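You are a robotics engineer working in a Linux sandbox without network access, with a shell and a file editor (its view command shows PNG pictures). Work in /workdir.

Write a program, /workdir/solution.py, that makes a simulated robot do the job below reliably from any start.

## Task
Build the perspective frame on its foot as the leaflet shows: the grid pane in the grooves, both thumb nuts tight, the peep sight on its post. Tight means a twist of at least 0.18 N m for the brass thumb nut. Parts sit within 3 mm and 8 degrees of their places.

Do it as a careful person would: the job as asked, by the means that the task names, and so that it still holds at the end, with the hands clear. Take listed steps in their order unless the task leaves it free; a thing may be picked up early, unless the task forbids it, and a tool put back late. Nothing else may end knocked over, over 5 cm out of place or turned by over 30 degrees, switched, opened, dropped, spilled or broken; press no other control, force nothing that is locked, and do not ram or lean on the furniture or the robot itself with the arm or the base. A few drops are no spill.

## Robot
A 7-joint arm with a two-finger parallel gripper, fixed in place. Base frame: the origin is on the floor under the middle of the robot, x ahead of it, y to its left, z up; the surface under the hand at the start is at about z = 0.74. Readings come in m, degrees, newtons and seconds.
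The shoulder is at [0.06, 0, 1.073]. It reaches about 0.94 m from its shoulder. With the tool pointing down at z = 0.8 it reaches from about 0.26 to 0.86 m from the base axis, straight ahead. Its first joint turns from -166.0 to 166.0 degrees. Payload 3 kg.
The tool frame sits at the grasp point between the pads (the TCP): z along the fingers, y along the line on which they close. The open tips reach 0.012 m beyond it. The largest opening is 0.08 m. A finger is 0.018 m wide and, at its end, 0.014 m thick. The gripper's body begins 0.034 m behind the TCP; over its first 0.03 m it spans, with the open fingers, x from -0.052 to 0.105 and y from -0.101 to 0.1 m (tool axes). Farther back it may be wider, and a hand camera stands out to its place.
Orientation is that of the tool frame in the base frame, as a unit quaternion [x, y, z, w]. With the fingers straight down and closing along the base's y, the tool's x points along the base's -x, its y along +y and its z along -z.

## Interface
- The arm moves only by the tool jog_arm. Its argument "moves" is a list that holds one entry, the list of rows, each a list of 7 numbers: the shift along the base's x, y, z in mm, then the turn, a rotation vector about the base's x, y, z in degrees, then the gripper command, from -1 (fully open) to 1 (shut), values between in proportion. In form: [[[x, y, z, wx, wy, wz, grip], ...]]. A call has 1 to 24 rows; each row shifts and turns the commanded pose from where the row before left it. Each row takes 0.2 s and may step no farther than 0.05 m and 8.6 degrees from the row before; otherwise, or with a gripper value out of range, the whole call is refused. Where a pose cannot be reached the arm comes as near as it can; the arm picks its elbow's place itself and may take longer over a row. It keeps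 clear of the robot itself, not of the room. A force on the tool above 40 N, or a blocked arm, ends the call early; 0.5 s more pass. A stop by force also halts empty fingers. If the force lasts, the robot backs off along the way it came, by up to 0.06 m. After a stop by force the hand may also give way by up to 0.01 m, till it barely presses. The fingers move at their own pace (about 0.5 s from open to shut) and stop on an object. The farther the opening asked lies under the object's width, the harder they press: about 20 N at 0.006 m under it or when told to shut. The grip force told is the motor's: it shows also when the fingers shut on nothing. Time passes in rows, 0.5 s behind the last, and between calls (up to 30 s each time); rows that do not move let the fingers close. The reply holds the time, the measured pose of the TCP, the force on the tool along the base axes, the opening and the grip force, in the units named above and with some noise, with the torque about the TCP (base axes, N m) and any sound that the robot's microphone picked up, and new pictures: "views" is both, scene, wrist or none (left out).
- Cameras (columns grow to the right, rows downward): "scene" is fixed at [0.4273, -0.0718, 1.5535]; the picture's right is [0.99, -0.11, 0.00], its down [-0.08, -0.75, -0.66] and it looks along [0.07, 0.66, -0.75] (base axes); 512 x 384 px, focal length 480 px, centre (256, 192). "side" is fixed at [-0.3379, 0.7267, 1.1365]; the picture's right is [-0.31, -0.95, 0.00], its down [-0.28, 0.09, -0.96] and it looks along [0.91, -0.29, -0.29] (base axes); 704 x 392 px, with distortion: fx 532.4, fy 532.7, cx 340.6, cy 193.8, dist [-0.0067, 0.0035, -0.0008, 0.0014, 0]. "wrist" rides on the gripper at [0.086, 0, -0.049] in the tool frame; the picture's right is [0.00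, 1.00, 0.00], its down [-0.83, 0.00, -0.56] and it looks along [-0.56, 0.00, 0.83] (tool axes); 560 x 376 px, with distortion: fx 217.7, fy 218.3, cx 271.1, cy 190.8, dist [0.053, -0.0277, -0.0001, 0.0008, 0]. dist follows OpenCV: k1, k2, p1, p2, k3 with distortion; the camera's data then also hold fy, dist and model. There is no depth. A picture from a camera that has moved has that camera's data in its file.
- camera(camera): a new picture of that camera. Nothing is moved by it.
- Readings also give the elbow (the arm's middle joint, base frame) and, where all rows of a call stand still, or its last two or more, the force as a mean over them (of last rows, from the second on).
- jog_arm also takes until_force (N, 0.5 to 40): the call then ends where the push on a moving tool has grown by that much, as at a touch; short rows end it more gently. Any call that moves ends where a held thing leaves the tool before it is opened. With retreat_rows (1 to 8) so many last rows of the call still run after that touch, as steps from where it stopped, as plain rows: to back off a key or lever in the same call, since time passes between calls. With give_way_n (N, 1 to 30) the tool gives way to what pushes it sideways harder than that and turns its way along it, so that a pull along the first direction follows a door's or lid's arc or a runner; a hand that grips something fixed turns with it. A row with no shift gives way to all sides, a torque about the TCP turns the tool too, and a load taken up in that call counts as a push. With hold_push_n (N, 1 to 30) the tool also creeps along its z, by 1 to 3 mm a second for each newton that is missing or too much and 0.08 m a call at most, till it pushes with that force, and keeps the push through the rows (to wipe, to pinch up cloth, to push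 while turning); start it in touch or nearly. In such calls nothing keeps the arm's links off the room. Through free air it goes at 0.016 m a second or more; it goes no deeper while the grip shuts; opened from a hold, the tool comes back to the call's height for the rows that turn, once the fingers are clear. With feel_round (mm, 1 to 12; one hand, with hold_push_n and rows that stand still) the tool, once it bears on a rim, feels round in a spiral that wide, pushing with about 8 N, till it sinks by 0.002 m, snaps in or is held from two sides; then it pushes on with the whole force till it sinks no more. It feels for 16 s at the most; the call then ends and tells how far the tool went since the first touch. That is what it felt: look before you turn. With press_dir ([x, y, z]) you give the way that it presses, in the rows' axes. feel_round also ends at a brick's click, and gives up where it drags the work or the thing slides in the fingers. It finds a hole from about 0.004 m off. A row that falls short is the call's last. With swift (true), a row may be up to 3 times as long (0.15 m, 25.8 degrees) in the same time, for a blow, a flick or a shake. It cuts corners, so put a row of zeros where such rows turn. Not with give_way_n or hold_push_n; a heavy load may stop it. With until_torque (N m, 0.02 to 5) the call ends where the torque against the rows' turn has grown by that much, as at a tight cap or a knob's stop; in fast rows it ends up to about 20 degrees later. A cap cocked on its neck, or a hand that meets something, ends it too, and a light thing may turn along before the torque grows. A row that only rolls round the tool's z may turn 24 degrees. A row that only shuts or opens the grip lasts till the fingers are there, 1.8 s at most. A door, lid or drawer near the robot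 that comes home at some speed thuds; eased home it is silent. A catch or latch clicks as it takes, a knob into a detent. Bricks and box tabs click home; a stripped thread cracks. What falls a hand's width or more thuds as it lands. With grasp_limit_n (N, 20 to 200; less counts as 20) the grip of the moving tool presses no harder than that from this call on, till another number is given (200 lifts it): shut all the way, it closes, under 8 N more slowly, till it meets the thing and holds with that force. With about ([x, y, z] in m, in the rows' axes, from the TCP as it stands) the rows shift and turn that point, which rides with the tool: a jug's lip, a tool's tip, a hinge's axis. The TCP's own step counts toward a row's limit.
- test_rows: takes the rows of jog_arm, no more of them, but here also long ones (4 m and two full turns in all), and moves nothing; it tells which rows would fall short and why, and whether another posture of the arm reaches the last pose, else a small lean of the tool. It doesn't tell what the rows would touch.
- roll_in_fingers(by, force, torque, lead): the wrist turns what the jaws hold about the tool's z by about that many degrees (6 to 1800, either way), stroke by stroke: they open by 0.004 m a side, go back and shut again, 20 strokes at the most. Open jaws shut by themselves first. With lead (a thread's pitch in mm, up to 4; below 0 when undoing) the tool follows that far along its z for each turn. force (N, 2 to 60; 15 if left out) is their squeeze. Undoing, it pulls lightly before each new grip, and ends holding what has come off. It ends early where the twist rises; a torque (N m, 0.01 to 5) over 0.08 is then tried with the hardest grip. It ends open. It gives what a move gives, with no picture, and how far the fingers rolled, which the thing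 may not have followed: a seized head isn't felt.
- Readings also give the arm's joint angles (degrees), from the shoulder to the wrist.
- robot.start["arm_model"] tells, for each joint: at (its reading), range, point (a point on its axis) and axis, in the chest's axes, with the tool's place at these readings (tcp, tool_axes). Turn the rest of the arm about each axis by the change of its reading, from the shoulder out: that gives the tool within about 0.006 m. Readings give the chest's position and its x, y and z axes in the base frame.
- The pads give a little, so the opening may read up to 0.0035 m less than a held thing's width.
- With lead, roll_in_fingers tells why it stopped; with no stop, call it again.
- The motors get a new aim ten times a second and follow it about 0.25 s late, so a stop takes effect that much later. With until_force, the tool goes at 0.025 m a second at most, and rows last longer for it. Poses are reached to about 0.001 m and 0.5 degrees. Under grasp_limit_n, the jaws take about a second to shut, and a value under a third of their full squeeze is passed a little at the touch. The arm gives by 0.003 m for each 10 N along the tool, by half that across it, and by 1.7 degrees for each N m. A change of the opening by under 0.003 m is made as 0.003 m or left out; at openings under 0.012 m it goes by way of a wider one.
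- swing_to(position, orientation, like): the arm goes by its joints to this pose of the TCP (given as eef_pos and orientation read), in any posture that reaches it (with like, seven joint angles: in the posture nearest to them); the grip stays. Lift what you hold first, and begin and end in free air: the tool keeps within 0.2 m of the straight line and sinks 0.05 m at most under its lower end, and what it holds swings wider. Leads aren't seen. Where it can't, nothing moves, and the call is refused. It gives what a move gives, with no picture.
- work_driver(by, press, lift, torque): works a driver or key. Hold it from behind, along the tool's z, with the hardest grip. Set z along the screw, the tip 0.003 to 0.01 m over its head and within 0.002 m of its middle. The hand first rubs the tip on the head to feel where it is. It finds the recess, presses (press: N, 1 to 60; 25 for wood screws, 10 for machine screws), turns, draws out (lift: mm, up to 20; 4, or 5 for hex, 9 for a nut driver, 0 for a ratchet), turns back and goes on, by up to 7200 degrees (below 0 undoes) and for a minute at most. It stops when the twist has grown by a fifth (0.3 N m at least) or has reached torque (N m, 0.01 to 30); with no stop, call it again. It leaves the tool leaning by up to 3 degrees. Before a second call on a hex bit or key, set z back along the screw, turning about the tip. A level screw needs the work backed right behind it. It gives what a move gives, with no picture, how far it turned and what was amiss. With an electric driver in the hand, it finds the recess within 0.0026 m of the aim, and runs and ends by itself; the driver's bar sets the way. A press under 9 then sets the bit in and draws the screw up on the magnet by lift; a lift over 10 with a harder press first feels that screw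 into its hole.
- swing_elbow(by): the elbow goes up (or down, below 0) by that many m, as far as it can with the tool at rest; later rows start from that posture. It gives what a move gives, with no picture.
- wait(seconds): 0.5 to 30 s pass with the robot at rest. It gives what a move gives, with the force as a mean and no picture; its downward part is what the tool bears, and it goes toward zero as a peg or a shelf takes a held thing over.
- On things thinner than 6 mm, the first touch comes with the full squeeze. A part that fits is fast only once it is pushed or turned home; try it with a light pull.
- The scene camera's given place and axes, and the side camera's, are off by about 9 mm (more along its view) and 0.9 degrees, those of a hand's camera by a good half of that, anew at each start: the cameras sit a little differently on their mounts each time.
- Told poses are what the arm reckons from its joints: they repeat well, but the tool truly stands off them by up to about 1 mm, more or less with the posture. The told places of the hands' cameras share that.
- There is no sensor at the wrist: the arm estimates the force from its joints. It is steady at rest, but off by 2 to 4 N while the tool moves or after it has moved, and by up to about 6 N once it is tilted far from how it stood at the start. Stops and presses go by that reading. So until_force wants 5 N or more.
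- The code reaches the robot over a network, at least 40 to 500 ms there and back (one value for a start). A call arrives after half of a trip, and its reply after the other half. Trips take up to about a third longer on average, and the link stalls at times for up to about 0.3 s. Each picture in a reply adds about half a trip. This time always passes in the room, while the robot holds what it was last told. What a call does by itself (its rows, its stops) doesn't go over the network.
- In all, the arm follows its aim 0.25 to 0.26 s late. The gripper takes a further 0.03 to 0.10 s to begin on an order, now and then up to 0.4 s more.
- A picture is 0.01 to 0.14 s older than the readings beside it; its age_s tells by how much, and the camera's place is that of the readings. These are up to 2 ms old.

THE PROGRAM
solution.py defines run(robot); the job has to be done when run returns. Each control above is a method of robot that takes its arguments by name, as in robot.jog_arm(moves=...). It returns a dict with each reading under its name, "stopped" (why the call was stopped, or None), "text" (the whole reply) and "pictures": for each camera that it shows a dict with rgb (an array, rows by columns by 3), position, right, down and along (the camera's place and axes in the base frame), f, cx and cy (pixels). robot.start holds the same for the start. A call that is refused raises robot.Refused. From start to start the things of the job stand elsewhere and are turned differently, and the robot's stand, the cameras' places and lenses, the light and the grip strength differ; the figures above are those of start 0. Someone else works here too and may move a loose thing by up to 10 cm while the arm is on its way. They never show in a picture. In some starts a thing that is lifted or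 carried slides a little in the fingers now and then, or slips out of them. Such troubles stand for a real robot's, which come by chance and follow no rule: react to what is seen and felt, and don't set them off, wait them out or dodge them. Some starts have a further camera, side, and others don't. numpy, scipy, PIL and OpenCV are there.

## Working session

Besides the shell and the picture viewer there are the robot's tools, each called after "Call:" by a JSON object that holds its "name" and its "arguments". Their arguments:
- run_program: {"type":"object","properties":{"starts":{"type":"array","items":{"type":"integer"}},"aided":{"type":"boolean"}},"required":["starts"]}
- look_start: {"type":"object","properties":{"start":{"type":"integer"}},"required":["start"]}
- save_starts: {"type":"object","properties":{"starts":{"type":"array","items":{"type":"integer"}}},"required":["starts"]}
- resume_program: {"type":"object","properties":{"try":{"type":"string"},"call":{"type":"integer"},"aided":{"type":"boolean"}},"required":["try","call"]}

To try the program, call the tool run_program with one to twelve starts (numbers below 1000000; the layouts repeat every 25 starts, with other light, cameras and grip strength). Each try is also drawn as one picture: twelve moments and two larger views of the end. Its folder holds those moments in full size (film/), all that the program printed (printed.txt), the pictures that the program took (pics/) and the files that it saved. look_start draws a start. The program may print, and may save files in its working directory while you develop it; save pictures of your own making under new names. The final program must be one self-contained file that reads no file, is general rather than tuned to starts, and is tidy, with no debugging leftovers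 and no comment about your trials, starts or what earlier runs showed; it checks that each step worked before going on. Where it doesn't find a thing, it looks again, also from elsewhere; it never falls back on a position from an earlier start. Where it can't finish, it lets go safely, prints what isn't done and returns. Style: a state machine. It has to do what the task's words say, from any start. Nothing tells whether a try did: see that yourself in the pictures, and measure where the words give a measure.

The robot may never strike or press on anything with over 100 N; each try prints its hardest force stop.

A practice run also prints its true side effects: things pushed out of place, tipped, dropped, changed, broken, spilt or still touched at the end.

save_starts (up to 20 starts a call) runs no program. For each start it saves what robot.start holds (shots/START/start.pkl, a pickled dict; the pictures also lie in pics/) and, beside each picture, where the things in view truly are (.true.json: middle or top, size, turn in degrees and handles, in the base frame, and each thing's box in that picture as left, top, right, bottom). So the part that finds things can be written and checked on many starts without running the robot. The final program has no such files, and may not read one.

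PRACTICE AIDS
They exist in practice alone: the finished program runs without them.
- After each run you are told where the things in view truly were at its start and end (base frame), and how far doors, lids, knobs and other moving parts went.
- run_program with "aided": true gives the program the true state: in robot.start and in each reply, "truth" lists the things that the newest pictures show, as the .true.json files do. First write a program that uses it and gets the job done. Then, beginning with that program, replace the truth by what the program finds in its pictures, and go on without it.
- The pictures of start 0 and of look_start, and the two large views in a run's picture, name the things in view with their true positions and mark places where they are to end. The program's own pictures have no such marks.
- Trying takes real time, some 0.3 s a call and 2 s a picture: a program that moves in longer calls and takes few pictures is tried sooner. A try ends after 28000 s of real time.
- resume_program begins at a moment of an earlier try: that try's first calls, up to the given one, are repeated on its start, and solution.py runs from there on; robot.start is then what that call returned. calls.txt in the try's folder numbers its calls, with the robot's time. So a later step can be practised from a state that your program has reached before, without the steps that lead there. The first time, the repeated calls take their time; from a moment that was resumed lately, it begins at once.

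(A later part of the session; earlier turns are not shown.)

```bash
cd /workdir && cat src/c_vision.py
```

```text
# --------------------------------------------------------------------------------------
# Seeing: a known shape is laid over a picture and moved until its lines meet the edges there
# --------------------------------------------------------------------------------------
class Picture:
    """A picture with its camera. A wrist picture also knows the tool pose and the fingers in it."""

    LENS_RADIUS = 1.12

    def __init__(self, data, arm=None, mount=None):
        self.rgb = data["rgb"]
        self.height, self.width = self.rgb.shape[:2]
        self.focal = np.array([data["f"], data.get("fy", data["f"])])
        self.centre = np.array([data["cx"], data["cy"]])
        self.bend = np.array(data.get("dist", np.zeros(5)), float)
        self.tone = cv2.GaussianBlur((255 * (self.rgb / 255.0) ** 1.5).astype(np.float32), (0, 0), 0.6)
        axes = Rotation.from_matrix(np.c_[data["right"], data["down"], data["along"]]).as_matrix()
        self.camera = pose(data["position"], axes)
        self.screens = []
        if arm is not None:
            self.tool = pose(arm.pose[:3, 3], axes @ CAMERA_MOUNT[:3, :3].T)
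            self.camera = self.tool @ mount
            self.screens = [(finger_shape(arm.opening, 1.5), self.tool)]

    def project(self, points):
        """The pixels of points in the base frame, and which of them the picture covers."""
        local = (points - self.camera[:3, 3]) @ self.camera[:3, :3]
        depth = np.maximum(local[..., 2], 1e-3)
        x, y = local[..., 0] / depth, local[..., 1] / depth
        square = np.minimum(x * x + y * y, 2.5)
        k1, k2, p1, p2, k3 = self.bend
        scale = 1 + square * (k1 + square * (k2 + square * k3))
        pixels = np.stack([x * scale + 2 * p1 * x * y + p2 * (square + 2 * x * x),
                           y * scale + 2 * p2 * x * y + p1 * (square + 2 * y * y)], -1) * self.focal + self.centre
        covered = (depth > 0.02) & (square < self.LENS_RADIUS ** 2) & (pixels[..., 0] > 3) & (pixels[..., 1] > 3)
        return pixels, covered & (pixels[..., 0] < self.width - 4) & (pixels[..., 1] < self.height - 4)

    def sample(self, image, points):
        """The values of an image at points in the base frame; zero where it does not cover them."""
        pixels, covered = self.project(points)
        pixels = (pixels * covered[..., None] + 0.5).astype(int)
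        values = image[pixels[..., 1], pixels[..., 0]]
        values[~covered] = 0
        return values

    def shades(self):
        """For each pixel: how red, how yellow and how bright it is, as logarithms."""
        red, green, blue = np.log(cv2.GaussianBlur(self.rgb.astype(np.float32), (0, 0), 0.8) + 6).transpose(2, 0, 1)
        return np.dstack([red - green, green - blue, green])

    def cover(self, solids):
        """1 for the pixels that these solids, given by their corners, fill."""
        filled = np.zeros((self.height, self.width), np.uint8)
        for corners in solids:
            pixels, covered = self.project(corners)
            if covered.any():
                cv2.fillConvexPoly(filled, cv2.convexHull(pixels.clip(-2000, 2000).round().astype(np.int32)), 1)
        return cv2.dilate(filled, np.ones((3, 3), np.uint8))

    def ballot(self, colour, pale, things, board):
        """For each pixel: how well it has the colour, and how far that counts.

        Fingers don't count, nor does colour that belongs to a thing whose place is known.
        """
        red, yellow, bright = (self.shades() - pale).transpose(2, 0, 1)
        match = ramp(yellow - red, 0.25, 0.45)
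        if colour == "wood":
            match = ramp(red, 0.18, 0.36) * ramp(yellow, 0, 0.2) * (1 - match)
        elif colour == "black":
            tiles = [carry(board, np.c_[centred(68, 62, x, y), np.full(4, BOARD_TOP)] * MM)
                     for x in range(-306, 307, 68) for y in range(-124, 125, 62)]
            match = ramp(bright + 0.8 * self.cover(tiles), -0.5, -1.0) * ramp(yellow, 0.25, 0.05)
        known = self.cover([carry(place, corners) for shape, place in things if shape is not ROOM
                            for corners in shape.corners[shape in (BOARD, FOOT):]])
        seen = 1.0 - self.cover([carry(place, corners) for shape, place in self.screens for corners in shape.corners])
        return np.dstack([match * (1 - known) * seen, (1 - match * known) * seen])

    def edges(self, pixels, normals, reach, strokes):
        """How far along each normal the nearest clear edge (or dark stroke) lies, and its contrast."""
        steps = np.arange(-reach - 1.5, reach + 1.6, 0.5)
        profile = 0
        for aside in (-1, 0, 1):
            spots = (pixels + aside * normals[:, ::-1] * [-1, 1])[:, None] + steps[:, None] * normals[:, None]
            profile = profile + cv2.remap(self.tone, spots.astype(np.float32), None, cv2.INTER_CUBIC,
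                                          borderMode=cv2.BORDER_REPLICATE) / 3
        profile = profile / (profile.mean((1, 2), keepdims=True) + 20)
        contrast = np.linalg.norm(profile[:, 2:] - profile[:, :-2], axis=2)
        if strokes.any():
            grey = profile[strokes].mean(2)
            before, after = grey[:, :-6], grey[:, 6:]
            trough = np.maximum(0, (before + after) / 2 - grey[:, 3:-3] - 0.25 * np.abs(before - after))
            contrast[strokes] = np.pad(trough, ((0, 0), (2, 2)), "edge")
        steps, middle = steps[2:-2], contrast[:, 1:-1]
        peaks = (middle >= contrast[:, :-2]) & (middle > contrast[:, 2:])
        merit = peaks * np.minimum(middle, 0.25) * np.exp(-0.5 * (steps / (0.6 * reach)) ** 2)
        rows, best = np.arange(len(pixels)), merit.argmax(1)
        left, peak, right = (contrast[rows, best + k] for k in range(3))
        between = np.clip(0.5 * (left - right) / np.minimum(left - 2 * peak + right, -1e-9), -0.5, 0.5)
        return steps[best] + 0.5 * between, peak * (merit[rows, best] > 0)


class Outline:
    """The points on a shape's lines that one picture can show, with the shape at a given place."""

    def __init__(self, picture, shape, place, screens):
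        self.picture, self.shape = picture, shape
        eye = picture.camera[:3, 3]
        to_eye = carry(inverse(place), eye) - shape.points
        first, second = (np.sum(to_eye * face, 1) > 0 for face in (shape.first, shape.second))
        points = carry(place, shape.points)
        pixels, covered = picture.project(points)
        shown = np.flatnonzero(covered & np.where(shape.kinds == 1, first != second, first | second))
        for screen, where in [(shape, place)] + picture.screens + screens:
            back = inverse(where)
            shown = shown[~screen.blocks(carry(back, eye), carry(back, points[shown]))]
        self.shown = shown
        _, pixels, self.normals, length = self.lay(place)
        self.share = np.minimum(1, length * shape.spacing * MM / 3) * np.where(self.crowded(pixels), 0.15, 1)
        outward = (shape.first + shape.second)[shown] @ place[:3, :3].T
        side = np.sum((picture.project(points[shown] + 1e-4 * outward)[0] - pixels) * self.normals, 1)
        self.rim = np.sign(side) * (first != second)[shown]

    def crowded(self, pixels):
        """Points with another line so close beside them that the two edges run together."""
        crowded = np.zeros(len(pixels), bool)
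        if len(pixels):
            one, other = cKDTree(pixels).query_pairs(4.0, output_type="ndarray").T
            gap = np.abs(np.sum((pixels[one] - pixels[other]) * self.normals[one], 1))
            alike = np.abs(np.sum(self.normals[one] * self.normals[other], 1)) > 0.97
            close = alike & (gap > 0.5) & (gap < 2.2)
            crowded[one[close]] = crowded[other[close]] = True
        return crowded

    def lay(self, place):
        points = carry(place, self.shape.points[self.shown])
        pixels = self.picture.project(points)[0]
        along = self.picture.project(points + 1e-4 * self.shape.tangents[self.shown] @ place[:3, :3].T)[0] - pixels
        return points, pixels, unit(along)[:, ::-1] * [-1, 1], np.linalg.norm(along, axis=1) / 1e-4

    def measure(self, place, reach):
        """Finds the edges; keeps their misses (pixels), weights and slopes (pixels for each metre)."""
        self.points, pixels, normals, _ = self.lay(place)
        self.miss, contrast = self.picture.edges(pixels, normals, reach, self.shape.kinds[self.shown] == 2)
        self.slope = np.stack([np.sum((self.picture.project(self.points + 1e-6 * axis)[0] - pixels) * normals, 1)
                               for axis in (X, Y, Z)], 1) / 1e-6
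        clear = np.clip((contrast - 0.05) / 0.12, 0, 1)
        scatter = max(0.5, reach / 3)
        self.weight = self.share * clear / scatter ** 2 / (1 + (self.miss / scatter) ** 2) ** 2
        self.met = clear * np.exp(-0.5 * (self.miss / 0.7) ** 2)

    def motion(self, frame):
        """How the lines move in the picture for a nudge of the frame that carries the shape."""
        turning = np.cross(self.points - frame[:3, 3], self.slope)
        return np.c_[self.slope @ frame[:3, :3], turning @ frame[:3, :3]]


def spread(across, up, lean, twist):
    """Standard deviations of a pose: mm across and along z, degrees of lean and of twist about z."""
    return np.r_[np.array([across, across, up]) * MM, np.radians([lean, lean, twist])]


class Fit:
    """A shape fitted to pictures, starting from a guess that may be off by doubt along the frame's axes.

    support is the part of its outline that lies on edges, evidence the amount of line that does.
    """

    def __init__(self, pictures, shape, guess, doubt, screens, reaches=(4, 3, 2, 1.5, 1.5), frame=None):
        origin = pose(carry(guess, shape.middle)) if frame is None else frame
        frame, self.place = origin, guess
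        self.support = self.evidence = self.amount = 0.0
        for turn_number, reach in enumerate(reaches):
            if turn_number % 3 == 0:
                outlines = [Outline(picture, shape, self.place, screens) for picture in pictures]
                outlines = [outline for outline in outlines if len(outline.shown) > 5]
                if not outlines:
                    return
            normal = np.diag(np.r_[doubt, 0.2] ** -2.0)
            pull = -normal @ np.r_[offset(origin, frame), 0]
            for outline in outlines:
                outline.measure(self.place, reach)
                slopes = np.c_[outline.motion(frame), outline.rim]
                normal += slopes.T @ (slopes * outline.weight[:, None])
                pull += slopes.T @ (outline.weight * outline.miss)
            frame = nudge(frame, np.linalg.solve(normal, pull)[:6])
            self.place = frame @ inverse(origin) @ guess
        share, met, rim, strokes = (np.concatenate(values) for values in zip(
            *[(o.share, o.met, o.rim, shape.kinds[o.shown] == 2) for o in outlines]))
        telling = share * np.where((rim != 0) | strokes, 1, 0.3)
        self.amount = telling.sum()
        self.evidence = telling @ met
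        self.support = self.evidence / (self.amount + 2)


def calibrate(pictures, board):
    """Fits the camera's seat on the hand, the board and the foot to pictures from several sides.

    The hand's true pose is allowed to stand a little off the told one in each picture.
    """
    places = [board, board]
    mount, slips = CAMERA_MOUNT, np.zeros((len(pictures), 6))
    for reach in (14, 14, 10, 10, 7, 7, 5, 4, 3, 2, 2, 1.5, 1.5):
        fine = reach <= 3
        doubts = np.r_[[5 * MM] * 3, [0.01] * 3, np.tile(spread(20, 1 if fine else 0.2, 0.02, 3), 2),
                       np.tile(spread(0.3, 0.3, 0.05, 0.05) * (1 if fine else 0.05), len(pictures))]
        normal = np.diag(doubts ** -2.0)
        pull = -normal @ np.r_[offset(CAMERA_MOUNT, mount), offset(board, places[0]), offset(board, places[1]), slips.ravel()]
        tie = np.diag((spread(1, 0.1, 0.02, 0.5) * (1 if fine else 0.05)) ** -2.0)
        normal[6:18, 6:18] += np.block([[tie, -tie], [-tie, tie]])
        pull[6:18] += np.outer([1, -1], tie @ offset(*places)).ravel()
        met = amount = 0
        for number, picture in enumerate(pictures):
            tool = nudge(picture.tool, slips[number])
            picture.camera = tool @ mount
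            for index, shape in enumerate((BOARD, FOOT)):
                outline = Outline(picture, shape, places[index], [((FOOT, BOARD)[index], places[1 - index])])
                if len(outline.shown) < 5:
                    continue
                outline.measure(places[index], reach)
                slopes = np.zeros((len(outline.shown), len(doubts)))
                slopes[:, :6] = -outline.motion(picture.camera)
                slopes[:, 6 + 6 * index:12 + 6 * index] = outline.motion(places[index])
                slopes[:, 18 + 6 * number:24 + 6 * number] = -outline.motion(tool)
                normal += slopes.T @ (slopes * outline.weight[:, None])
                pull += slopes.T @ (outline.weight * outline.miss)
                met, amount = met + outline.share @ outline.met, amount + outline.share.sum()
        step = np.linalg.solve(normal, pull).reshape(-1, 6)
        mount, slips = nudge(mount, step[0]), slips + step[3:]
        places = [nudge(place, change) for place, change in zip(places, step[1:3])]
    for picture, slip in zip(pictures, slips):
        picture.camera = nudge(picture.tool, slip) @ mount
    DEBUG.slips = slips  # DEBUG
    return mount, places[0], places[1], met / max(amount, 1)


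def find_board(pictures, shoulder):
    """A rough place for the board, a blue-grey oblong with the pale foot in its middle, or None."""
    cell = 5 * MM
    xs, ys = np.meshgrid(np.arange(-1.3, 1.3, cell), np.arange(-1.3, 1.3, cell))
    levels = np.stack([np.stack([xs, ys, np.full(xs.shape, TABLE_HEIGHT + top * MM)], -1) for top in (BOARD_TOP, FOOT_TOP)])
    votes, voters = np.zeros((2, *levels.shape[:3]), np.float32)
    for picture in pictures:
        colour = cv2.GaussianBlur(picture.rgb.astype(np.float32), (0, 0), 1) + 8
        blueness = np.log(colour[..., 2] / colour[..., 0])
        usual = np.percentile(blueness[colour[..., 1] > np.median(colour[..., 1])], 35)
        votes += picture.sample(np.clip((blueness - usual - 0.22) / 0.12, -1, 1), levels)
        voters += picture.project(levels)[1]
    votes /= np.maximum(voters, 1)
    in_reach = np.hypot(xs - shoulder[0], ys - shoulder[1]) < 0.9
    xs, ys = np.meshgrid(*[np.arange(-80, 81) * cell / MM] * 2)
    best, found = 0.3, None
    for heading in np.arange(0, 180, 1.5):
        x, y = np.abs(np.tensordot(turn(Z, -heading)[:2, :2], [xs, ys], 1))
        board, around, foot, beside = ((x < length / 2 + more) & (y < depth / 2 + more)
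                                       for length, depth in (BOARD_SIZE, FOOT_SIZE) for more in (0, 20))
        blue, pale = board & ~beside, around & ~board
        patterns = (blue / blue.sum() - 0.5 * pale / pale.sum(), -0.5 * foot / foot.sum())
        match = sum(cv2.filter2D(vote, -1, pattern.astype(np.float32) / 2) for vote, pattern in zip(votes, patterns))
        _, merit, _, (column, row) = cv2.minMaxLoc(match, in_reach.astype(np.uint8))
        if merit > best:
            best, found = merit, shift(*levels[0, row, column, :2], TABLE_HEIGHT) @ turn(Z, heading)
    DEBUG.merit = best  # DEBUG
    if found is not None and found[:3, 1] @ (found[:3, 3] - shoulder) < 0:
        found = found @ HALF_TURN
    return found


def pale_wood(pictures, foot):
    """The shade of the foot's top where it is lit. Other colours are judged against it."""
    xs, ys = np.meshgrid(np.linspace(-100, 100, 12), np.linspace(-50, 80, 8))
    points = carry(foot, np.c_[xs.ravel(), ys.ravel(), np.full(xs.size, FOOT_TOP)] * MM)
    shades = np.vstack([picture.sample(picture.shades(), points)[picture.project(points)[1]] for picture in pictures])
    return np.median(shades[shades[:, 2] >= np.median(shades[:, 2])], 0)


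MERIT = operator.attrgetter("merit")


class Search:
    """Looks for a part by its colour in pictures from several sides, then lets its edges decide."""

    def __init__(self, pictures, kind, pale, things, board):
        self.pictures, self.kind, self.things, self.board = pictures, kind, things, board
        self.relief = Relief(board, things)
        self.random = np.random.default_rng(len(pictures))
        self.ballots = [picture.ballot(kind.colour, pale, things, board) for picture in pictures]

    def votes(self, points):
        """How well the pictures agree that the part's colour is at these points."""
        found = sum(picture.sample(ballot, points) for picture, ballot in zip(self.pictures, self.ballots))
        return found[..., 0] / (found[..., 1] + 0.5)

    def patches(self):
        """Clusters of points that have the colour, the most convincing first."""
        axes = np.arange(-480, 481, 6), np.arange(-330, 271, 6), np.arange(4, 65, 6)
        grid = carry(self.board, np.stack(np.meshgrid(*axes), -1) * MM)
        gaps, votes = self.relief.gaps(grid, 2), np.zeros(grid.shape[:3])
        open_air = (gaps > 2 * MM) & (gaps < 25 * MM)
        open_air[open_air] = ~ROOM.holds(carry(self.relief.back, grid[open_air]), 14 * MM)
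        votes[open_air] = self.votes(grid[open_air])
        count, labels = cv2.connectedComponents((votes.max(2) > 0.5).astype(np.uint8))
        members = [(labels == label)[..., None] & (votes > 0.5) for label in range(1, count)]
        return [grid[member] for member in sorted(members, key=lambda member: -np.sum(votes[member] ** 6))]

    def guesses(self, seeds, rest, leaning):
        """Poses drawn at random round the seeds, lying this way up, and bred towards the colour."""
        kind, draw, count, kept = self.kind, self.random, 600, 8
        places = stack(np.zeros((count, 3)), draw.uniform(0, 2 * np.pi, (count, 1)) * Z) @ rest
        anchors = carry(places, kind.core)[np.arange(count), draw.integers(len(kind.core), size=count)]
        places[:, :3, 3] = seeds[draw.integers(len(seeds), size=count)] - anchors
        places = self.relief.settle(places, kind.core)
        places = places[np.argsort(-self.votes(carry(places, kind.core)).mean(1))[:kept]]
        for size in np.geomspace(8 * MM, 1 * MM, 12):
            changes = self.jolts(kept * 16, size, [1, 1, 0, leaning, leaning, 1], rest).reshape(kept, 16, 4, 4)
            changes[:, 0] = np.eye(4)
            young = self.relief.settle(places[:, None] @ changes, kind.skin[::3])
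            merits = self.votes(carry(young, kind.core)).mean(2)
            places = young[np.arange(kept), merits.argmax(1)]
        return places[np.argsort(-merits.max(1))[:3]]

    def judge(self, guess, flat=False):
        doubt = spread(4, 0.5, 0.1, 8) if flat else spread(4, 4, 12, 12)
        fit = Fit(self.pictures, self.kind.shape, guess, doubt, self.things, (6, 4, 3, 2, 1.5, 1.5),
                  pose(carry(guess, self.kind.shape.middle)))
        core = carry(fit.place, self.kind.core)
        gap = self.relief.gaps(core).min()
        resting = ramp(gap, -4 * MM, -1 * MM) * ramp(gap, 12 * MM, 6 * MM)
        fit.merit = fit.support * ramp(self.votes(core).mean(), 0.1, 0.4) * resting * (1.06 if flat else 1)
        return fit

    def jolts(self, count, size, free=1, frame=np.eye(4)):
        """Random small moves of the part, each taking its corners about that far."""
        levers = np.linalg.norm(np.ptp(carry(frame, self.kind.shape.hull), axis=0) / 2 * (1 - np.eye(3)), axis=1)
        steps = self.random.normal(0, size, (count, 6)) * (self.random.random((count, 6)) < 0.6) * free
        middle = pose(self.kind.shape.middle) @ inverse(frame)
        return middle @ stack(steps[:, :3], steps[:, 3:] / levers) @ inverse(middle)

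    def polish(self, fit):
        """Tries the fit jolted, turned over and laid flat for as long as that improves it."""
        middle = pose(self.kind.shape.middle)
        flips = [middle @ turn(axis, degrees) @ inverse(middle) for axis in (X, Y, Z) for degrees in (25, -25, 90, 180)]
        for _ in range(4):
            guesses = fit.place @ np.array([*flips, *self.jolts(8 if fit.merit > 0.75 else 24, 4 * MM)])
            fits = [self.judge(guess) for guess in self.relief.settle(guesses, self.kind.skin)]
            for other in (fit, max(fits, key=MERIT)):
                fits.append(self.judge(self.relief.settle(self.kind.levelled(other.place), self.kind.skin), True))
            before, fit = fit.merit, max([fit] + fits, key=MERIT)
            if fit.merit < before + 0.03:
                break
        return fit

    def best(self):
        """The best fit, or None if nothing has the colour."""
        fits = []
        for seeds in self.patches()[:4]:
            fits += [self.judge(guess, not leaning) for rest in self.kind.rests for leaning in (0, 1)
                     for guess in self.guesses(seeds, rest, leaning)]
            if max(map(MERIT, fits)) > 0.62:
                break
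        return self.polish(max(fits, key=MERIT)) if fits else None
```

```bash
cd /workdir && cat src/d_arm.py src/e_plan.py
```

```text
# --------------------------------------------------------------------------------------
# The arm: its joints, and the moves that it is asked to make
# --------------------------------------------------------------------------------------
UPPER_ARM = np.array([0.0825, 0.0, 0.316])
FOREARM = np.array([-0.0825, 0.0, 0.384])
WRIST_OFFSET = 0.088
HAND_LENGTH = 0.207
FULL_OPENING = 0.08


def about(axis, angles):
    """A stack of rotation matrices, one for each angle (radians)."""
    return Rotation.from_rotvec(np.asarray(angles)[:, None] * axis).as_matrix()


def roll_bend_roll(rotations):
    return np.c_[np.arctan2(rotations[:, 1, 2], rotations[:, 0, 2]),
                 np.arccos(np.clip(rotations[:, 2, 2], -1, 1)),
                 np.arctan2(rotations[:, 2, 1], -rotations[:, 2, 0])]


class Linkage:
    """Forward and inverse kinematics for stacks of poses. Joint angles are in degrees."""

    def __init__(self, start):
        model = start["arm_model"]
        self.shoulder = np.array(start["chest position"]) + model["point"][0]
        self.low, self.high = np.array(model["range"]).T

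    def forward(self, joints):
        """The tool poses, elbows and wrists at these joint angles."""
        q = np.radians(np.atleast_2d(joints)).T
        upper = about(Z, q[0]) @ about(Y, q[1]) @ about(Z, q[2])
        lower = upper @ about(Y, q[3])
        hand = lower @ about(Z, q[4]) @ about(Y, q[5])
        elbow = self.shoulder + upper @ UPPER_ARM
        wrist = elbow + lower @ FOREARM
        tools = np.tile(np.eye(4), (len(wrist), 1, 1))
        tools[:, :3, :3] = hand @ about(Z, q[6])
        tools[:, :3, 3] = wrist + hand @ [-WRIST_OFFSET, 0, HAND_LENGTH]
        return tools, elbow, wrist

    def solve(self, tools, swivel=0.0):
        """Joint angles with the elbow swung out by swivel, and how far the wrist is from the shoulder."""
        fingers = tools[:, :3, 2]
        hub = tools[:, :3, 3] - HAND_LENGTH * fingers - self.shoulder
        first, second = np.linalg.norm(UPPER_ARM), np.linalg.norm(FOREARM)
        kinks = math.atan2(UPPER_ARM[0], UPPER_ARM[2]), math.atan2(-FOREARM[0], FOREARM[2])
        along = hub
        for _ in range(6):
            outward = unit(along - np.sum(along * fingers, 1)[:, None] * fingers)
            wrist = hub - WRIST_OFFSET * outward
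            stretch = np.linalg.norm(wrist, axis=1)
            bend = np.arccos(np.clip((stretch ** 2 - first ** 2 - second ** 2) / (2 * first * second), -1, 1))
            lift = np.arccos(wrist[:, 2] / stretch) - kinks[0]
            lift -= np.arctan2(second * np.sin(bend), first + second * np.cos(bend))
            heading = np.arctan2(wrist[:, 1], wrist[:, 0])
            upper = about(unit(wrist), np.radians(swivel + 0 * bend)) @ about(Z, heading) @ about(Y, lift)
            lower = upper @ about(Y, bend + sum(kinks))
            along = lower[:, :, 2]
        base = roll_bend_roll(upper)
        backward = np.cos(base[:, 0] - heading) < 0
        base[backward] = base[backward] * [1, -1, 1] - np.pi * np.sign(base[backward]) * [1, 0, 1]
        joints = np.degrees(np.c_[base, bend + sum(kinks), roll_bend_roll(lower.transpose(0, 2, 1) @ tools[:, :3, :3])])
        middle = (self.low[6] + self.high[6]) / 2
        joints[:, 6] = (joints[:, 6] - middle + 180) % 360 + middle - 180
        settled = np.abs(np.sum(along * np.cross(outward, fingers), 1)) < 0.02
        return joints, np.where(settled, stretch, np.inf)

    def strain(self, joints, stretch):
        """How awkward these postures are: 0 is at ease, infinity is out of reach."""
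        room = np.minimum(joints - self.low, self.high - joints).min(1)
        strain = np.maximum(0, (stretch - 0.695) / 0.011) ** 2 + np.maximum(0, (18 - room) / 10) ** 2
        strain += np.maximum(0, (35 - joints[:, 5]) / 15) ** 2 + np.maximum(0, (np.abs(joints[:, 4]) - 100) / 40) ** 2
        return np.where((stretch < 0.7175) & (room > 3) & (joints[:, 5] > 14), strain, np.inf)

    def posture(self, tools):
        """The easiest posture for each tool pose, and its strain."""
        tools = np.reshape(tools, (-1, 4, 4))
        joints, stretch = self.solve(tools)
        strain = self.strain(joints, stretch)
        cramped = np.flatnonzero((strain > 1) & (stretch < 0.705))
        for swivel in (30, -30, 55, -55) if len(cramped) else ():
            other, reach = self.solve(tools[cramped], swivel)
            cost = self.strain(other, reach) + abs(swivel) / 25
            better = cost < strain[cramped]
            joints[cramped[better]], strain[cramped[better]] = other[better], cost[better]
        return joints, strain


class Arm:
    """Moves the tool. pose is where it stands, aim where it was last told to stand."""

    ROW_SHIFT = 0.045
    ROW_TURN = 8.3
    ROWS = 24

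    def __init__(self, robot):
        self.robot = robot
        self.linkage = Linkage(robot.start)
        self.squeeze = -1.0
        self.read(robot.start)

    def read(self, reply):
        self.reply = reply
        self.aim = self.pose = pose(reply["eef_pos"], Rotation.from_quat(reply["orientation"]).as_matrix())
        self.joints = np.array(reply["joint angles"], float)
        self.force = np.array(reply["ft_force"], float)
        self.torque = np.array(reply["ft_torque"], float)
        self.opening = reply["opening"]
        self.stopped = reply["stopped"] or ""
        DEBUG.reply(self)  # DEBUG
        return not self.stopped

    def follow(self, way, **options):
        """Runs through these poses, one to a row. True if nothing stopped it."""
        for first in range(0, len(way), self.ROWS):
            rows, aims = [], [self.aim]
            for goal in way[first:first + self.ROWS]:
                last = aims[-1]
                row = np.r_[(goal - last)[:3, 3] / MM, np.degrees(rotation_vector(goal @ inverse(last)))].round(1)
                rows.append([*row.tolist(), self.squeeze])
                aims.append(pose(last[:3, 3] + row[:3] * MM, cv2.Rodrigues(np.radians(row[3:]))[0] @ last[:3, :3]))
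            arrived = self.read(self.robot.jog_arm(moves=[rows], **options))
            if "on the row's line" in self.stopped:
                passed = [aim for start, end in zip(aims, aims[1:]) for aim in between(start, end, 0.2 * MM)]
                self.aim = min(passed, key=lambda aim: np.linalg.norm((aim - self.pose)[:3, 3]))
            elif arrived:
                self.aim = pose((self.pose if "hold_push_n" in options else aims[-1])[:3, 3], aims[-1][:3, :3])
            if not arrived:
                return False
        return True

    def move(self, goal, pace=ROW_SHIFT, **options):
        return self.follow(between(self.aim, goal, pace), **options)

    def rest(self, rows=1, **options):
        return self.follow([self.aim] * rows, **options)

    def grip(self, opening):
        self.squeeze = float(np.clip(1 - 2 * opening / FULL_OPENING, -1, 1))
        self.rest()

    def swing(self, goal, joints):
        try:
            arrived = self.read(self.robot.swing_to(position=goal[:3, 3].tolist(), like=joints.tolist(),
                                                    orientation=Rotation.from_matrix(goal[:3, :3]).as_quat().tolist()))
        except self.robot.Refused:
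            return False
        if arrived:
            self.aim = goal
        return arrived


def between(start, goal, pace):
    """Poses on the straight way to the goal, no further apart than pace or than a row may turn."""
    way, twist = (goal - start)[:3, 3], rotation_vector(goal @ inverse(start))
    count = max(1, math.ceil(max(np.linalg.norm(way) / pace, math.degrees(np.linalg.norm(twist)) / Arm.ROW_TURN) - 1e-6))
    parts = np.arange(1, count + 1)[:, None] / count
    return stack(start[:3, 3] + parts * way, parts * twist) @ pose(rotation=start[:3, :3])


# --------------------------------------------------------------------------------------
# Planning: which grasp, where to set a part down for a better one, and which way to go
# --------------------------------------------------------------------------------------
HOVER = 15 * MM
APPROACH = 45 * MM
SLACK = 2.2 * MM
STROKE = 100
PALM_POINTS = PALM.skin(7 * MM)
PARKING = [(x, y) for x in (-70, 0, 70) for y in (-25, -62)] + [(x, y) for x in (-200, 200) for y in (-100, -30)]
PARKING += [(x, -230) for x in (-150, 0, 150)]
TOPPLES = {NUT: 30, RAIL: 48, SILL: 45, SIGHT: 7}


@functools.lru_cache(maxsize=None)
def finger_points(opening):
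    return finger_shape(opening).skin(2.5 * MM)


class Grasps:
    """Ways to hold a kind of part: tool poses in its axes, jaw widths, and how poor a hold each gives."""

    def __init__(self, kind):
        poses, widths = [], []
        for axis, width, points in kind.grips:
            pointing = Y if abs(axis[2]) > 0.5 else -Z
            for closing, pitch in itertools.product((axis, -axis), np.arange(0, 360, 7.5)):
                axes = np.c_[np.cross(closing, pointing), closing, pointing] @ turn(Y, pitch)[:3, :3]
                for point, back in itertools.product(points, (0, 3, 6, 9)):
                    poses.append(pose((point - back * axes[:, 2]) * MM, axes))
                    widths.append(width * MM)
        poses, widths = np.array(poses), np.array(widths)
        pad = np.stack(np.meshgrid(np.arange(-8, 9, 2), 0, np.arange(-8, 12, 2)), -1).reshape(-1, 3) * MM
        area = np.min([4 * kind.shape.holds(carry(poses, pad + side * (widths[:, None, None] / 2 - 0.8 * MM) * Y)).sum(1)
                       for side in (1, -1)], 0)
        middle = carry(inverse(poses), kind.shape.middle[None])[:, 0]
        costs = 2 * (1 - area / area.max()) + 100 / np.maximum(area, 1) + np.linalg.norm(middle, axis=1) / 0.05
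        if kind is RAIL:
            ends = carry(inverse(poses @ CAMERA_MOUNT), kind.shape.middle + np.outer([108, -108], X) * MM)
            in_view = (np.abs(ends[..., 1]) < 0.78 * ends[..., 2]) & (np.linalg.norm(ends, axis=2) < 0.11)
            costs += 4 * ~in_view.any(1)
        self.poses, self.widths, self.costs = (values[area >= 36] for values in (poses, widths, costs))


grasps_of = functools.lru_cache(maxsize=None)(Grasps)


def withdrawal(tool):
    """The way, as near to straight up as may be, by which open fingers leave a part without touching it."""
    return unit(Z - tool[2, 1] * tool[:3, 1])


class Planner:
    """Plans for one part, or for the empty hand, among the other things as they stand now."""

    def __init__(self, linkage, bench, part=None):
        self.linkage, self.bench = linkage, bench
        self.kind = part and part.kind
        self.relief = Relief(bench.board, bench.things(part))

    def effort(self, tools, lift):
        """How hard it is to bring the tool down to these poses from lift above; infinite if it can't be done."""
        efforts = np.full(len(tools), np.inf)
        able = np.flatnonzero(slant(tools) < 72)
        able = able[self.relief.gaps(carry(tools[able], PALM.hull)).min(1, initial=1) > 4 * MM]
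        if len(able):
            raised = tools[able]
            raised[:, 2, 3] += np.broadcast_to(lift, len(tools))[able]
            (low, low_strain), (high, high_strain) = self.linkage.posture(tools[able]), self.linkage.posture(raised)
            smooth = np.abs(low[:, 6] - high[:, 6]) < 100
            efforts[able] = np.where(smooth, low_strain + high_strain + (slant(raised) / 22) ** 2, np.inf)
        return efforts

    def hand_clear(self, tools, opening, slack):
        return (self.relief.gaps(carry(tools, finger_points(opening)), 1).min() > slack
                and self.relief.gaps(carry(tools, PALM_POINTS), 5).min() > 2 * MM + slack)

    def open_to(self, tool, place, width, spares=(18, 12, 7), slack=SLACK):
        """The opening with which the hand can come to, or leave, the part at this place; None if there is none."""
        way = np.array([pose(withdrawal(tool) * back * MM) @ tool for back in (0, 8, 18, 30, 45)])
        skin = None
        for spare in spares:
            opening = round(width + spare * MM, 3)
            if self.hand_clear(way[::2], opening, slack):
                if skin is None:
                    skin = carry(inverse(way) @ place, self.kind.skin).reshape(-1, 3)
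                    skin = skin[(skin[:, 2] < 15 * MM) & (np.abs(skin[:, 1]) < 0.11)]
                    if PALM.holds(skin, 2 * MM).any():
                        return None
                if not finger_shape(opening).holds(skin, 1.5 * MM).any():
                    return opening
        return None

    def within_reach(self, tool):
        """The pose, drawn towards the shoulder as far as it takes to reach it, and its posture; None if it can't be."""
        inward = unit((self.linkage.shoulder - tool[:3, 3]) * [1, 1, 0])
        tools = np.array([pose(inward * way * MM) @ tool for way in range(0, 151, 10)])
        joints, strain = self.linkage.posture(tools)
        index = np.argmin(strain + np.arange(len(tools)) / 2)
        return (tools[index], joints[index]) if np.isfinite(strain[index]) else None

    def free(self, tools, cloud, berth):
        return self.relief.gaps(carry(tools, cloud), berth).min() > berth * MM / 2

    def route(self, start, joints, goal, load):
        """A way to the goal: straight up, a swing of the joints, straight down. load: points that ride along.

        Returns the poses before and after the swing and the posture after it, or None.
        """
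        cloud = np.vstack([PALM_POINTS[::2], finger_points(FULL_OPENING)[::9], finger_points(0.02)[::9], load])
        goal_joints, strain = self.linkage.posture(goal)
        if not np.isfinite(strain[0]):
            return None
        rises = (0, 0.03, 0.07, 0.12, 0.18, 0.25)
        ends = [[(end, posture) if rise == 0 else self.within_reach(shift(z=rise) @ end) for rise in rises]
                for end, posture in ((start, joints), (goal, goal_joints[0]))]
        for first, last in sorted(itertools.product(range(len(rises)), repeat=2), key=sum):
            if not ends[0][first] or not ends[1][last]:
                continue
            (top, top_joints), (over, over_joints) = ends[0][first], ends[1][last]
            if max(abs(top_joints[6] - joints[6]), abs(over_joints[6] - goal_joints[0, 6])) > 100:
                continue
            swing = self.linkage.forward(np.linspace(top_joints, over_joints, 25))[0]
            legs = [np.linspace(low, high, 12)[2:] for low, high in ((start, top), (goal, over))]
            if self.free(swing, cloud, 16) and all(self.free(leg, cloud, 2) for leg in legs):
                return top, over, over_joints
        return None

    def viewpoints(self, point, count, seen_from=()):
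        """Tool poses from which the camera has a clear view of the point, from sides as different as may be."""
        tools = np.array([pose(point) @ turn(Z, heading) @ turn(Y, pitch) @ POINTING_DOWN @ shift(z=-distance * MM)
                          for heading in range(0, 360, 20) for pitch in (15, -5, -22) for distance in (100, 150)])
        eyes = (tools @ CAMERA_MOUNT)[:, :3, 3]
        rays = point + np.linspace(0.15, 1, 30)[:, None, None] * (eyes - point)
        costs = self.effort(tools, 0) + np.linalg.norm(eyes - point, axis=1) / 0.05 + 8 * (self.relief.gaps(rays, 5).min(0) < 0)
        costs[self.relief.gaps(carry(tools, np.vstack([PALM_POINTS[::2], finger_points(FULL_OPENING)[::9]])), 16).min(1) < HOVER] = np.inf
        directions, used, chosen = unit(eyes - point), [unit(eye - point) for eye in seen_from], []
        for _ in range(count):
            total = costs + sum(12 * ramp(directions @ direction, 0.5, 1) for direction in used)
            if np.isfinite(total.min()):
                chosen.append(tools[total.argmin()])
                used.append(directions[total.argmin()])
        return chosen

    def lift(self, place):
        """How far the part has to rise from this place to be free of its holder."""
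        return HOVER - min(0, self.relief.gaps(carry(place, self.kind.skin), 3).min())

    def seatings(self, seat, holds, leans=(0,)):
        """For each hold: the effort of seating the part, by twin and lean, and the tool poses down in the seat."""
        options = list(itertools.product(self.kind.twins, leans))
        efforts, tools = [], []
        for twin, lean in options:
            tools.append(self.bench.foot @ seat.course(0, lean) @ twin @ holds)
            effort = self.effort(tools[-1], seat.depth + HOVER) + 2.5 * lean
            bottom = carry(inverse(twin @ holds), np.zeros((1, 3)))[:, 0]
            view = np.abs(np.sum(unit(bottom - CAMERA_MOUNT[:3, 3]) * tools[-1][:, 2, :3], 1))
            efforts.append(effort + 4 * ramp(view, 0.93, 0.99) * (self.kind in (STILE, POST)))
            if self.kind is NUT:
                efforts[-1] += self.screwing(tools[-1], seat)
        return options, np.array(efforts), np.array(tools)

    def screwing(self, tools, seat):
        """What it adds that a nut can be turned from these poses: about the tool's axis if that is within reach."""
        upright = self.effort((self.bench.foot @ seat.place @ POINTING_DOWN)[None] @ np.array([np.eye(4), HALF_TURN]), 0.03)
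        if upright.min() < 6:
            return np.where(slant(tools) < 4, 0, np.inf)
        axis = self.bench.foot @ seat.place
        return self.effort(axis @ turn(Z, -STROKE) @ inverse(axis) @ tools, 0) + np.where(slant(tools) < 33, 0, np.inf)

    def seating(self, seat, hold, width, slack=SLACK):
        """The easiest way to seat a part that is held like this: (effort, twin, lean, opening), or None."""
        options, efforts, tools = self.seatings(seat, hold[None], leans_of(seat))
        for index in np.argsort(efforts[:, 0])[:np.isfinite(efforts).sum()]:
            opening = self.open_to(tools[index, 0], tools[index, 0] @ inverse(hold), width, (10, 7, 15), slack)
            if opening:
                return (efforts[index, 0], *options[index], opening)
        return None

    @functools.lru_cache(maxsize=None)
    def seating_efforts(self, seat):
        """The least effort of seating the part with each of its grasps, not counting close shaves."""
        return self.seatings(seat, grasps_of(self.kind).poses, leans_of(seat))[1].min(0)

    def pickings(self, place, further):
        """Ways to pick the part up at this place, easiest first: (effort, grasp number, tool pose, opening).

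        further is what each grasp will cost afterwards.
        """
        grasps = grasps_of(self.kind)
        useful = np.flatnonzero(np.isfinite(further))
        rolls = (0, 4, -4, 8, -8, 13, -13)
        tools = np.vstack([place @ grasps.poses[useful] @ turn(X, roll) for roll in rolls])
        efforts = self.effort(tools, max(APPROACH, self.lift(place))) + np.ravel([(grasps.costs + further)[useful] + abs(roll) for roll in rolls])
        for index in np.argsort(efforts)[:min(600, np.isfinite(efforts).sum())]:
            number = useful[index % len(useful)]
            opening = further[number] < np.inf and self.open_to(tools[index], place, grasps.widths[number])
            if opening:
                yield efforts[index], number, tools[index], opening

    def direct_picking(self, place, seat):
        """The easiest picking from which the part can go straight to its seat, or None."""
        grasps, efforts = grasps_of(self.kind), self.seating_efforts(seat)
        for picking in self.pickings(place, efforts):
            number = picking[1]
            if self.seating(seat, grasps.poses[number], grasps.widths[number]):
                return picking
            efforts[number] = np.inf
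        return None

    @functools.lru_cache(maxsize=None)
    def parking_places(self):
        """Steady poses of the part on free, level patches."""
        places = np.array([self.bench.board @ spot(x, y, 0, heading) @ rest @ pose(-self.kind.shape.middle)
                           for x, y in PARKING for heading in range(0, 360, 30) for rest in self.kind.rests])
        places = self.relief.settle(places, self.kind.skin)
        points = carry(places, self.kind.skin)
        floor = points[..., 2].min(1, keepdims=True)
        level = np.abs(points[..., 2] - self.relief.gaps(points, 10) - floor).max(1) < 1 * MM
        beside_mortise = np.linalg.norm(carry(inverse(self.bench.foot), points)[..., :2] - [0, MORTISE_Y * MM], axis=2).min(1)
        return places[level & ((beside_mortise > 15 * MM) | (self.kind in (SILL, RAIL)))]

    def parkings(self, hold, width, promise):
        """Ways to set down a part that is held like this, easiest first: (effort, place, tool pose, opening).

        promise is what each parking place will cost afterwards. A part that can topple onto its
        place may be let go leaning, or a little above it.
        """
        places = self.parking_places()[np.isfinite(promise)]
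        if not len(places):
            return
        closing = places[:, :3, :3] @ hold[:3, 1]
        axes = unit(closing * [1, 1, 0]) if self.kind in (NUT, SIGHT) else places[:, :3, 0]
        centres = stack(carry(places, self.kind.shape.middle[None])[:, 0], np.zeros((len(places), 3)))
        most = TOPPLES.get(self.kind, 0)
        tips = np.unique(np.linspace(-most, most, 7))
        poses = np.vstack([centres @ stack(0 * axes, axes * math.radians(tip)) @ inverse(centres) @ places for tip in tips])
        tools = self.relief.settle(poses, self.kind.skin) @ hold
        drops = np.maximum(0, 1.5 * MM - self.relief.gaps(carry(tools, finger_shape(round(width + 7 * MM, 3)).hull), 2).min(1))
        tools[:, 2, 3] += drops
        efforts = self.effort(tools, 30 * MM) + np.ravel([promise[np.isfinite(promise)] + abs(tip) / 10 for tip in tips])
        efforts += np.where(drops <= (12 * MM if most > 20 else 0), drops / (2 * MM), np.inf)
        for index in np.argsort(efforts)[:min(40, np.isfinite(efforts).sum())]:
            opening = self.open_to(tools[index], tools[index] @ inverse(hold), width, (12, 7))
            if opening:
                yield efforts[index], places[index % len(places)], tools[index], opening

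    @functools.lru_cache(maxsize=None)
    def promise(self, seat):
        """Roughly what it costs to take the part to its seat from each parking place."""
        grasps, places = grasps_of(self.kind), self.parking_places()
        costs = self.seating_efforts(seat) + grasps.costs
        best = np.argsort(costs)[:np.isfinite(costs).sum()]
        best = best[::1 + len(best) // 150]
        tools = (places[:, None] @ grasps.poses[best]).reshape(-1, 4, 4)
        efforts = self.effort(tools, HOVER)
        efforts[self.relief.gaps(carry(tools, finger_shape(0.04).hull)).min(1) < 1 * MM] = np.inf
        return (efforts.reshape(len(places), -1) + costs[best]).min(1, initial=np.inf)

    def parking(self, seat, hold, width):
        """The easiest way to set the part down where it can be taken straight to its seat, or None."""
        promise = self.promise(seat)
        for parking in itertools.islice(self.parkings(hold, width, promise), 8):
            if self.direct_picking(parking[1], seat):
                return parking
        return None

    def picking(self, place, seat):
        """The easiest picking that leads to the seat, by way of a parking place if that is much easier."""
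        grasps = grasps_of(self.kind)
        best = self.direct_picking(place, seat)
        tried = []
        for effort, number, tool, opening in self.pickings(place, np.zeros(len(grasps.poses))):
            if (best and best[0] < effort + 12) or len(tried) == 24:
                break
            hold = grasps.poses[number]
            if all(np.abs(hold[:3, :3] - other).max() > 0.1 for other in tried):
                tried.append(hold[:3, :3])
                parking = self.parking(seat, hold, grasps.widths[number])
                if parking and (not best or effort + parking[0] + 8 < best[0]):
                    best = effort + parking[0] + 8, number, tool, opening
                    DEBUG.via = parking  # DEBUG
        return best


def leans_of(seat):
    return (0, 1.5, 3, 4.5, 6, 7.5) if seat.guide else (0,)
```

```bash
cd /workdir && cat dbg.py rv.py mkresume.py t13.py t7.py; ls runs | tail -20
```

```text
import pickle, time, sys, os
np.set_printoptions(precision=2, suppress=True, linewidth=220)
class DEBUG:
    B = np.eye(4); log = []; verbose = True; out = None; calls = 0; pics = 0; last = {}; fits = []
    @classmethod
    def say(c, *a):
        if c.out is None: c.out = open('debug.txt', 'w')
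        print(*a, file=c.out, flush=True)
    @classmethod
    def reply(c, arm):
        c.calls += 1
        if not c.verbose: return
        l = arm.reply; o = inverse(c.B) @ arm.pose; R = c.B[:3, :3].T
        skip = ('time_s','eef_pos','orientation','ft_force','ft_torque','opening','grip_force','joint angles','elbow','chest position','chest axes',"joints allow a turn about the tool's z of",'mean force','stops so far','truth')
        extra = [x[:200] for x in l['text'].split('\n') if x.split(':')[0] not in skip and not x.startswith(('picture','wrist','scene','side'))]
        c.say('   .%d t%.0f' % (c.calls - 1, l['time_s']), (o[:3, 3] * 1000).round(1), 'F', (R @ arm.force).round(1), 'T', R @ arm.torque, 'op %.1f %.0f' % (l['opening'] * 1000, l['grip_force']), 'q', arm.joints.round().astype(int), (l['stopped'] or '')[:90], extra or '')
    @classmethod
    def step(c, s): return '[%.2f %.2f %.2f | %.2f %.2f %.2f]' % (*(s[:3] * 1000), *np.degrees(s[3:]))
    @classmethod
    def where(c, T, kind=None):
        T = inverse(c.B) @ T; p = T[:3, 3] if kind is None else carry(T, kind.shape.middle)
        return '(%.1f,%.1f,%.1f) z%s x%.0f' % (*(p * 1000), T[:3, 2].round(2), np.degrees(np.arctan2(T[1, 0], T[0, 0])))
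    @classmethod
    def state(c, job, state):
        c.say('==', state.__name__, job.seat and job.seat.name, 'call', c.calls - 1)
        ix = lambda l, v: l.index(v) if v in l else None
        d = {k: v for k, v in vars(job).items() if isinstance(v, (np.ndarray, float, int, type(None), str))}
        c.snaps[c.calls - 1, state.__name__] = dict(fields=d, seat=ix(job.seats, job.seat), part=ix(job.bench.parts, job.part), board=job.bench.board, foot=job.bench.foot, parts=[(p.place, ix(job.seats, p.seat)) for p in job.bench.parts], aim=job.arm.aim, squeeze=job.arm.squeeze, state=state.__name__, call=c.calls - 1)
        pickle.dump(c.snaps, open('snaps.pkl', 'wb'))
        if c.stop and c.stop(job, state): c.save(); raise SystemExit
    snaps = {}; snap = None; stop = None
    @classmethod
    def resume(c, job):
        if c.snap is None: return None
        import base64
        s = pickle.loads(base64.b64decode(c.snap)); vars(job).update(s['fields']); b = job.bench
        b.board, b.foot = s['board'], s['foot']; c.B = b.board; c.calls = s['call'] + 1
        for p, (T, k) in zip(b.parts, s['parts']): p.place, p.seat = T, None if k is None else job.seats[k]
        job.seat = None if s['seat'] is None else job.seats[s['seat']]; job.part = None if s['part'] is None else b.parts[s['part']]
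        job.arm.aim, job.arm.squeeze = s['aim'], s['squeeze']
        return getattr(job, s['state'])
    @classmethod
    def err(c, job, tag):
        h = job.height(); e = offset(job.bench.foot @ job.seat.course(h, job.lean), job.arm.pose @ inverse(job.hold) @ inverse(job.twin))
        c.say('  %-8s' % tag, c.step(e), 'h %.1f (%.1f) t %.0f F' % (h * 1000, (h - job.seat.depth) * 1000, job.arm.reply['time_s']), (c.B[:3, :3].T @ job.arm.force).round(1), job.arm.stopped[17:50])
    @classmethod
    def picture(c, job):
        r = job.arm.reply; c.pics += 1
        c.log.append(dict(call=c.calls - 1, reply={k: r[k] for k in ('pictures', 'eef_pos', 'orientation', 'opening', 'truth') if k in r}, mount=job.mount, hold=job.hold, seat=job.seat and job.seat.name, board=job.bench.board, foot=job.bench.foot, pale=job.pale, parts=[(p.kind.name, p.place, bool(p.seat)) for p in job.bench.parts], fits=[]))
        if job.pale is not None:
            for t in r.get('truth', []):
                p = carry(inverse(c.B), np.array(t['centre'])) * 1000; old = c.last.setdefault(t['name'], [])
                if 'board' not in t['name'] and all(np.linalg.norm(p - q) > 1.6 for q in old):
                    old.append(p); c.say('      truth', t['name'], p.round(1), 'yaw %.0f tilt %d' % ((t['yaw'] + 225) % 360 - 180, t['tilt']))
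    @classmethod
    def fit(c, picture, things):
        names = {k.shape: k.name for k in (SILL, RAIL, STILE, PANE, NUT, POST, SIGHT)}
        if c.log: c.log[-1]['fits'] += [(names.get(s, 'foot'), T) for s, T in things]
    @classmethod
    def save(c):
        pickle.dump(c.log, open('log.pkl', 'wb'))
from off import *
SH={k.name:k.shape for k in (SILL,RAIL,STILE,PANE,NUT,POST,SIGHT)}; SH['foot']=FOOT
KD={k.name:k for k in (SILL,RAIL,STILE,PANE,NUT,POST,SIGHT)}
def load(run): return pickle.load(open(glob.glob('/workdir/runs/%s/log.pkl'%run)[0],'rb'))
def lp(l): return pic(l['reply'],l['mount'])
def bycall(L,c): return next(l for l in L if l['call']==c)
if __name__=='__main__':
    L=load(sys.argv[1]); sc=float(os.environ.get('S',2)); ims=[]
    for c in sys.argv[2:]:
        raw=c.endswith('r'); l=bycall(L,int(c.rstrip('r')))
        ims.append(draw(lp(l),[] if raw else [(SH[n],T) for n,T in l['fits']],sc))
    sheet(ims,'v/a.png',cols=int(os.environ.get('C',1 if sc>=2 else 2)))
START=pickle.load(open('/workdir/shots/0/start.pkl','rb'))
def bench_of(l):
    b=Bench(); b.board,b.foot=l['board'],l['foot']
    for p,(n,T,s) in zip(b.parts,l['parts']): p.place=T; p.seat=s or None
    return b
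import pickle,sys,base64,glob,os
S=pickle.load(open(glob.glob('/workdir/runs/%s/snaps.pkl'%sys.argv[1])[0],'rb'))
if len(sys.argv)==2: print(list(S)); sys.exit()
k=[k for k in S if k[0]==int(sys.argv[2]) and (len(sys.argv)<4 or k[1]==sys.argv[3])][0]; print(k)
os.system('/workdir/build.sh')
open('/workdir/solution.py','a').write('\nDEBUG.snap = %r\n'%base64.b64encode(pickle.dumps(S[k])))
from t10 import *
class Part:
    def __init__(s,k,p): s.kind,s.place,s.fitted=k,p,False
class Bench:
    def things(s,*wo): return [(BOARD,s.board),(FOOT,s.foot),(ROOM,s.board)]+[(p.kind.shape,p.place) for p in s.parts if p not in wo]
def desc(bo,T):
    T=inverse(bo)@T; return '(%.0f,%.0f,%.0f) z%s cam%.0f'%(*(T[:3,3]*1000),T[:3,2].round(2),np.degrees(np.arctan2(T[1,0],T[0,0])))
if __name__=='__main__':
  for n in (list(map(int,sys.argv[1:])) or oracle):
    L,P,bo,fo=loadsurvey(n); lk=Linkage(L[0][1]); b=Bench(); b.board,b.foot=bo,fo
    b.parts=[Part(KINDS[r[0]],r[1]) for r in oracle[n]]
    for p in b.parts:
        fl=p.kind.levelled(p.place)
        if np.degrees(np.linalg.norm(offset(fl,p.place)[3:]))<8: p.place=fl
    print('==',n)
    for seat in leaflet_steps():
        t0=time.time(); res=[]
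        for p in b.parts:
            if p.kind is seat.kind and not p.fitted:
                pl=Planner(lk,b,p); DEBUG.via=None; r=pl.picking(p.place,seat); res.append((r[0] if r else 999,p,r,DEBUG.via,pl))
        _,p,r,via,pl=min(res,key=lambda x:x[0]); G=grasps_of(p.kind)
        if r is None: print(seat.name,'NONE %.1fs'%(time.time()-t0))
        else:
            s=pl.seating(seat,G.poses[r[1]],G.widths[r[1]])
            print('%-12s %.1f g%s w%.0f op%.0f'%(seat.name[4:16],r[0],(G.poses[r[1]][:3,3]*1000).round(),G.widths[r[1]]*1000,r[3]*1000),desc(bo,r[2]),'roll%.0f'%np.degrees(offset(p.place@G.poses[r[1]],r[2])[3]),('VIA %.1f '%via[0]+desc(bo,via[2])) if via else 'seat %.1f lean %.1f '%(s[0],s[2])+desc(bo,fo@seat.course(0,s[2])@s[1]@G.poses[r[1]]),'%.1fs'%(time.time()-t0),flush=True)
        p.place=fo@seat.place; p.fitted=True
from off import *
cal=pickle.load(open('cal.pkl','rb'))
def loadsurvey(n):
    f=[f for f in surveys() if f.endswith('start%d/log.pkl'%n)][0]
    L=pickle.load(open(f,'rb')); M,bo,fo,cams=cal[f]
    P=[pic(r,M) for k,r in L if k=='view']
    for p,c in zip(P,cams): p.camera=c
    return L,P,bo,fo
if __name__=='__main__':
    L,P,bo,fo=loadsurvey(int(sys.argv[1]))
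    sheet([draw(p,[],1,1) for p in P],'v/a.png',3)
009_start122
009_start123
009_start124
010_start19
010_start6
011_start31
011_start6
012_start6
013_start19
013_start6
014_start19
014_start6
015_start17
015_start18
015_start19
015_start6
016_start17
016_start18
016_start19
016_start6
```

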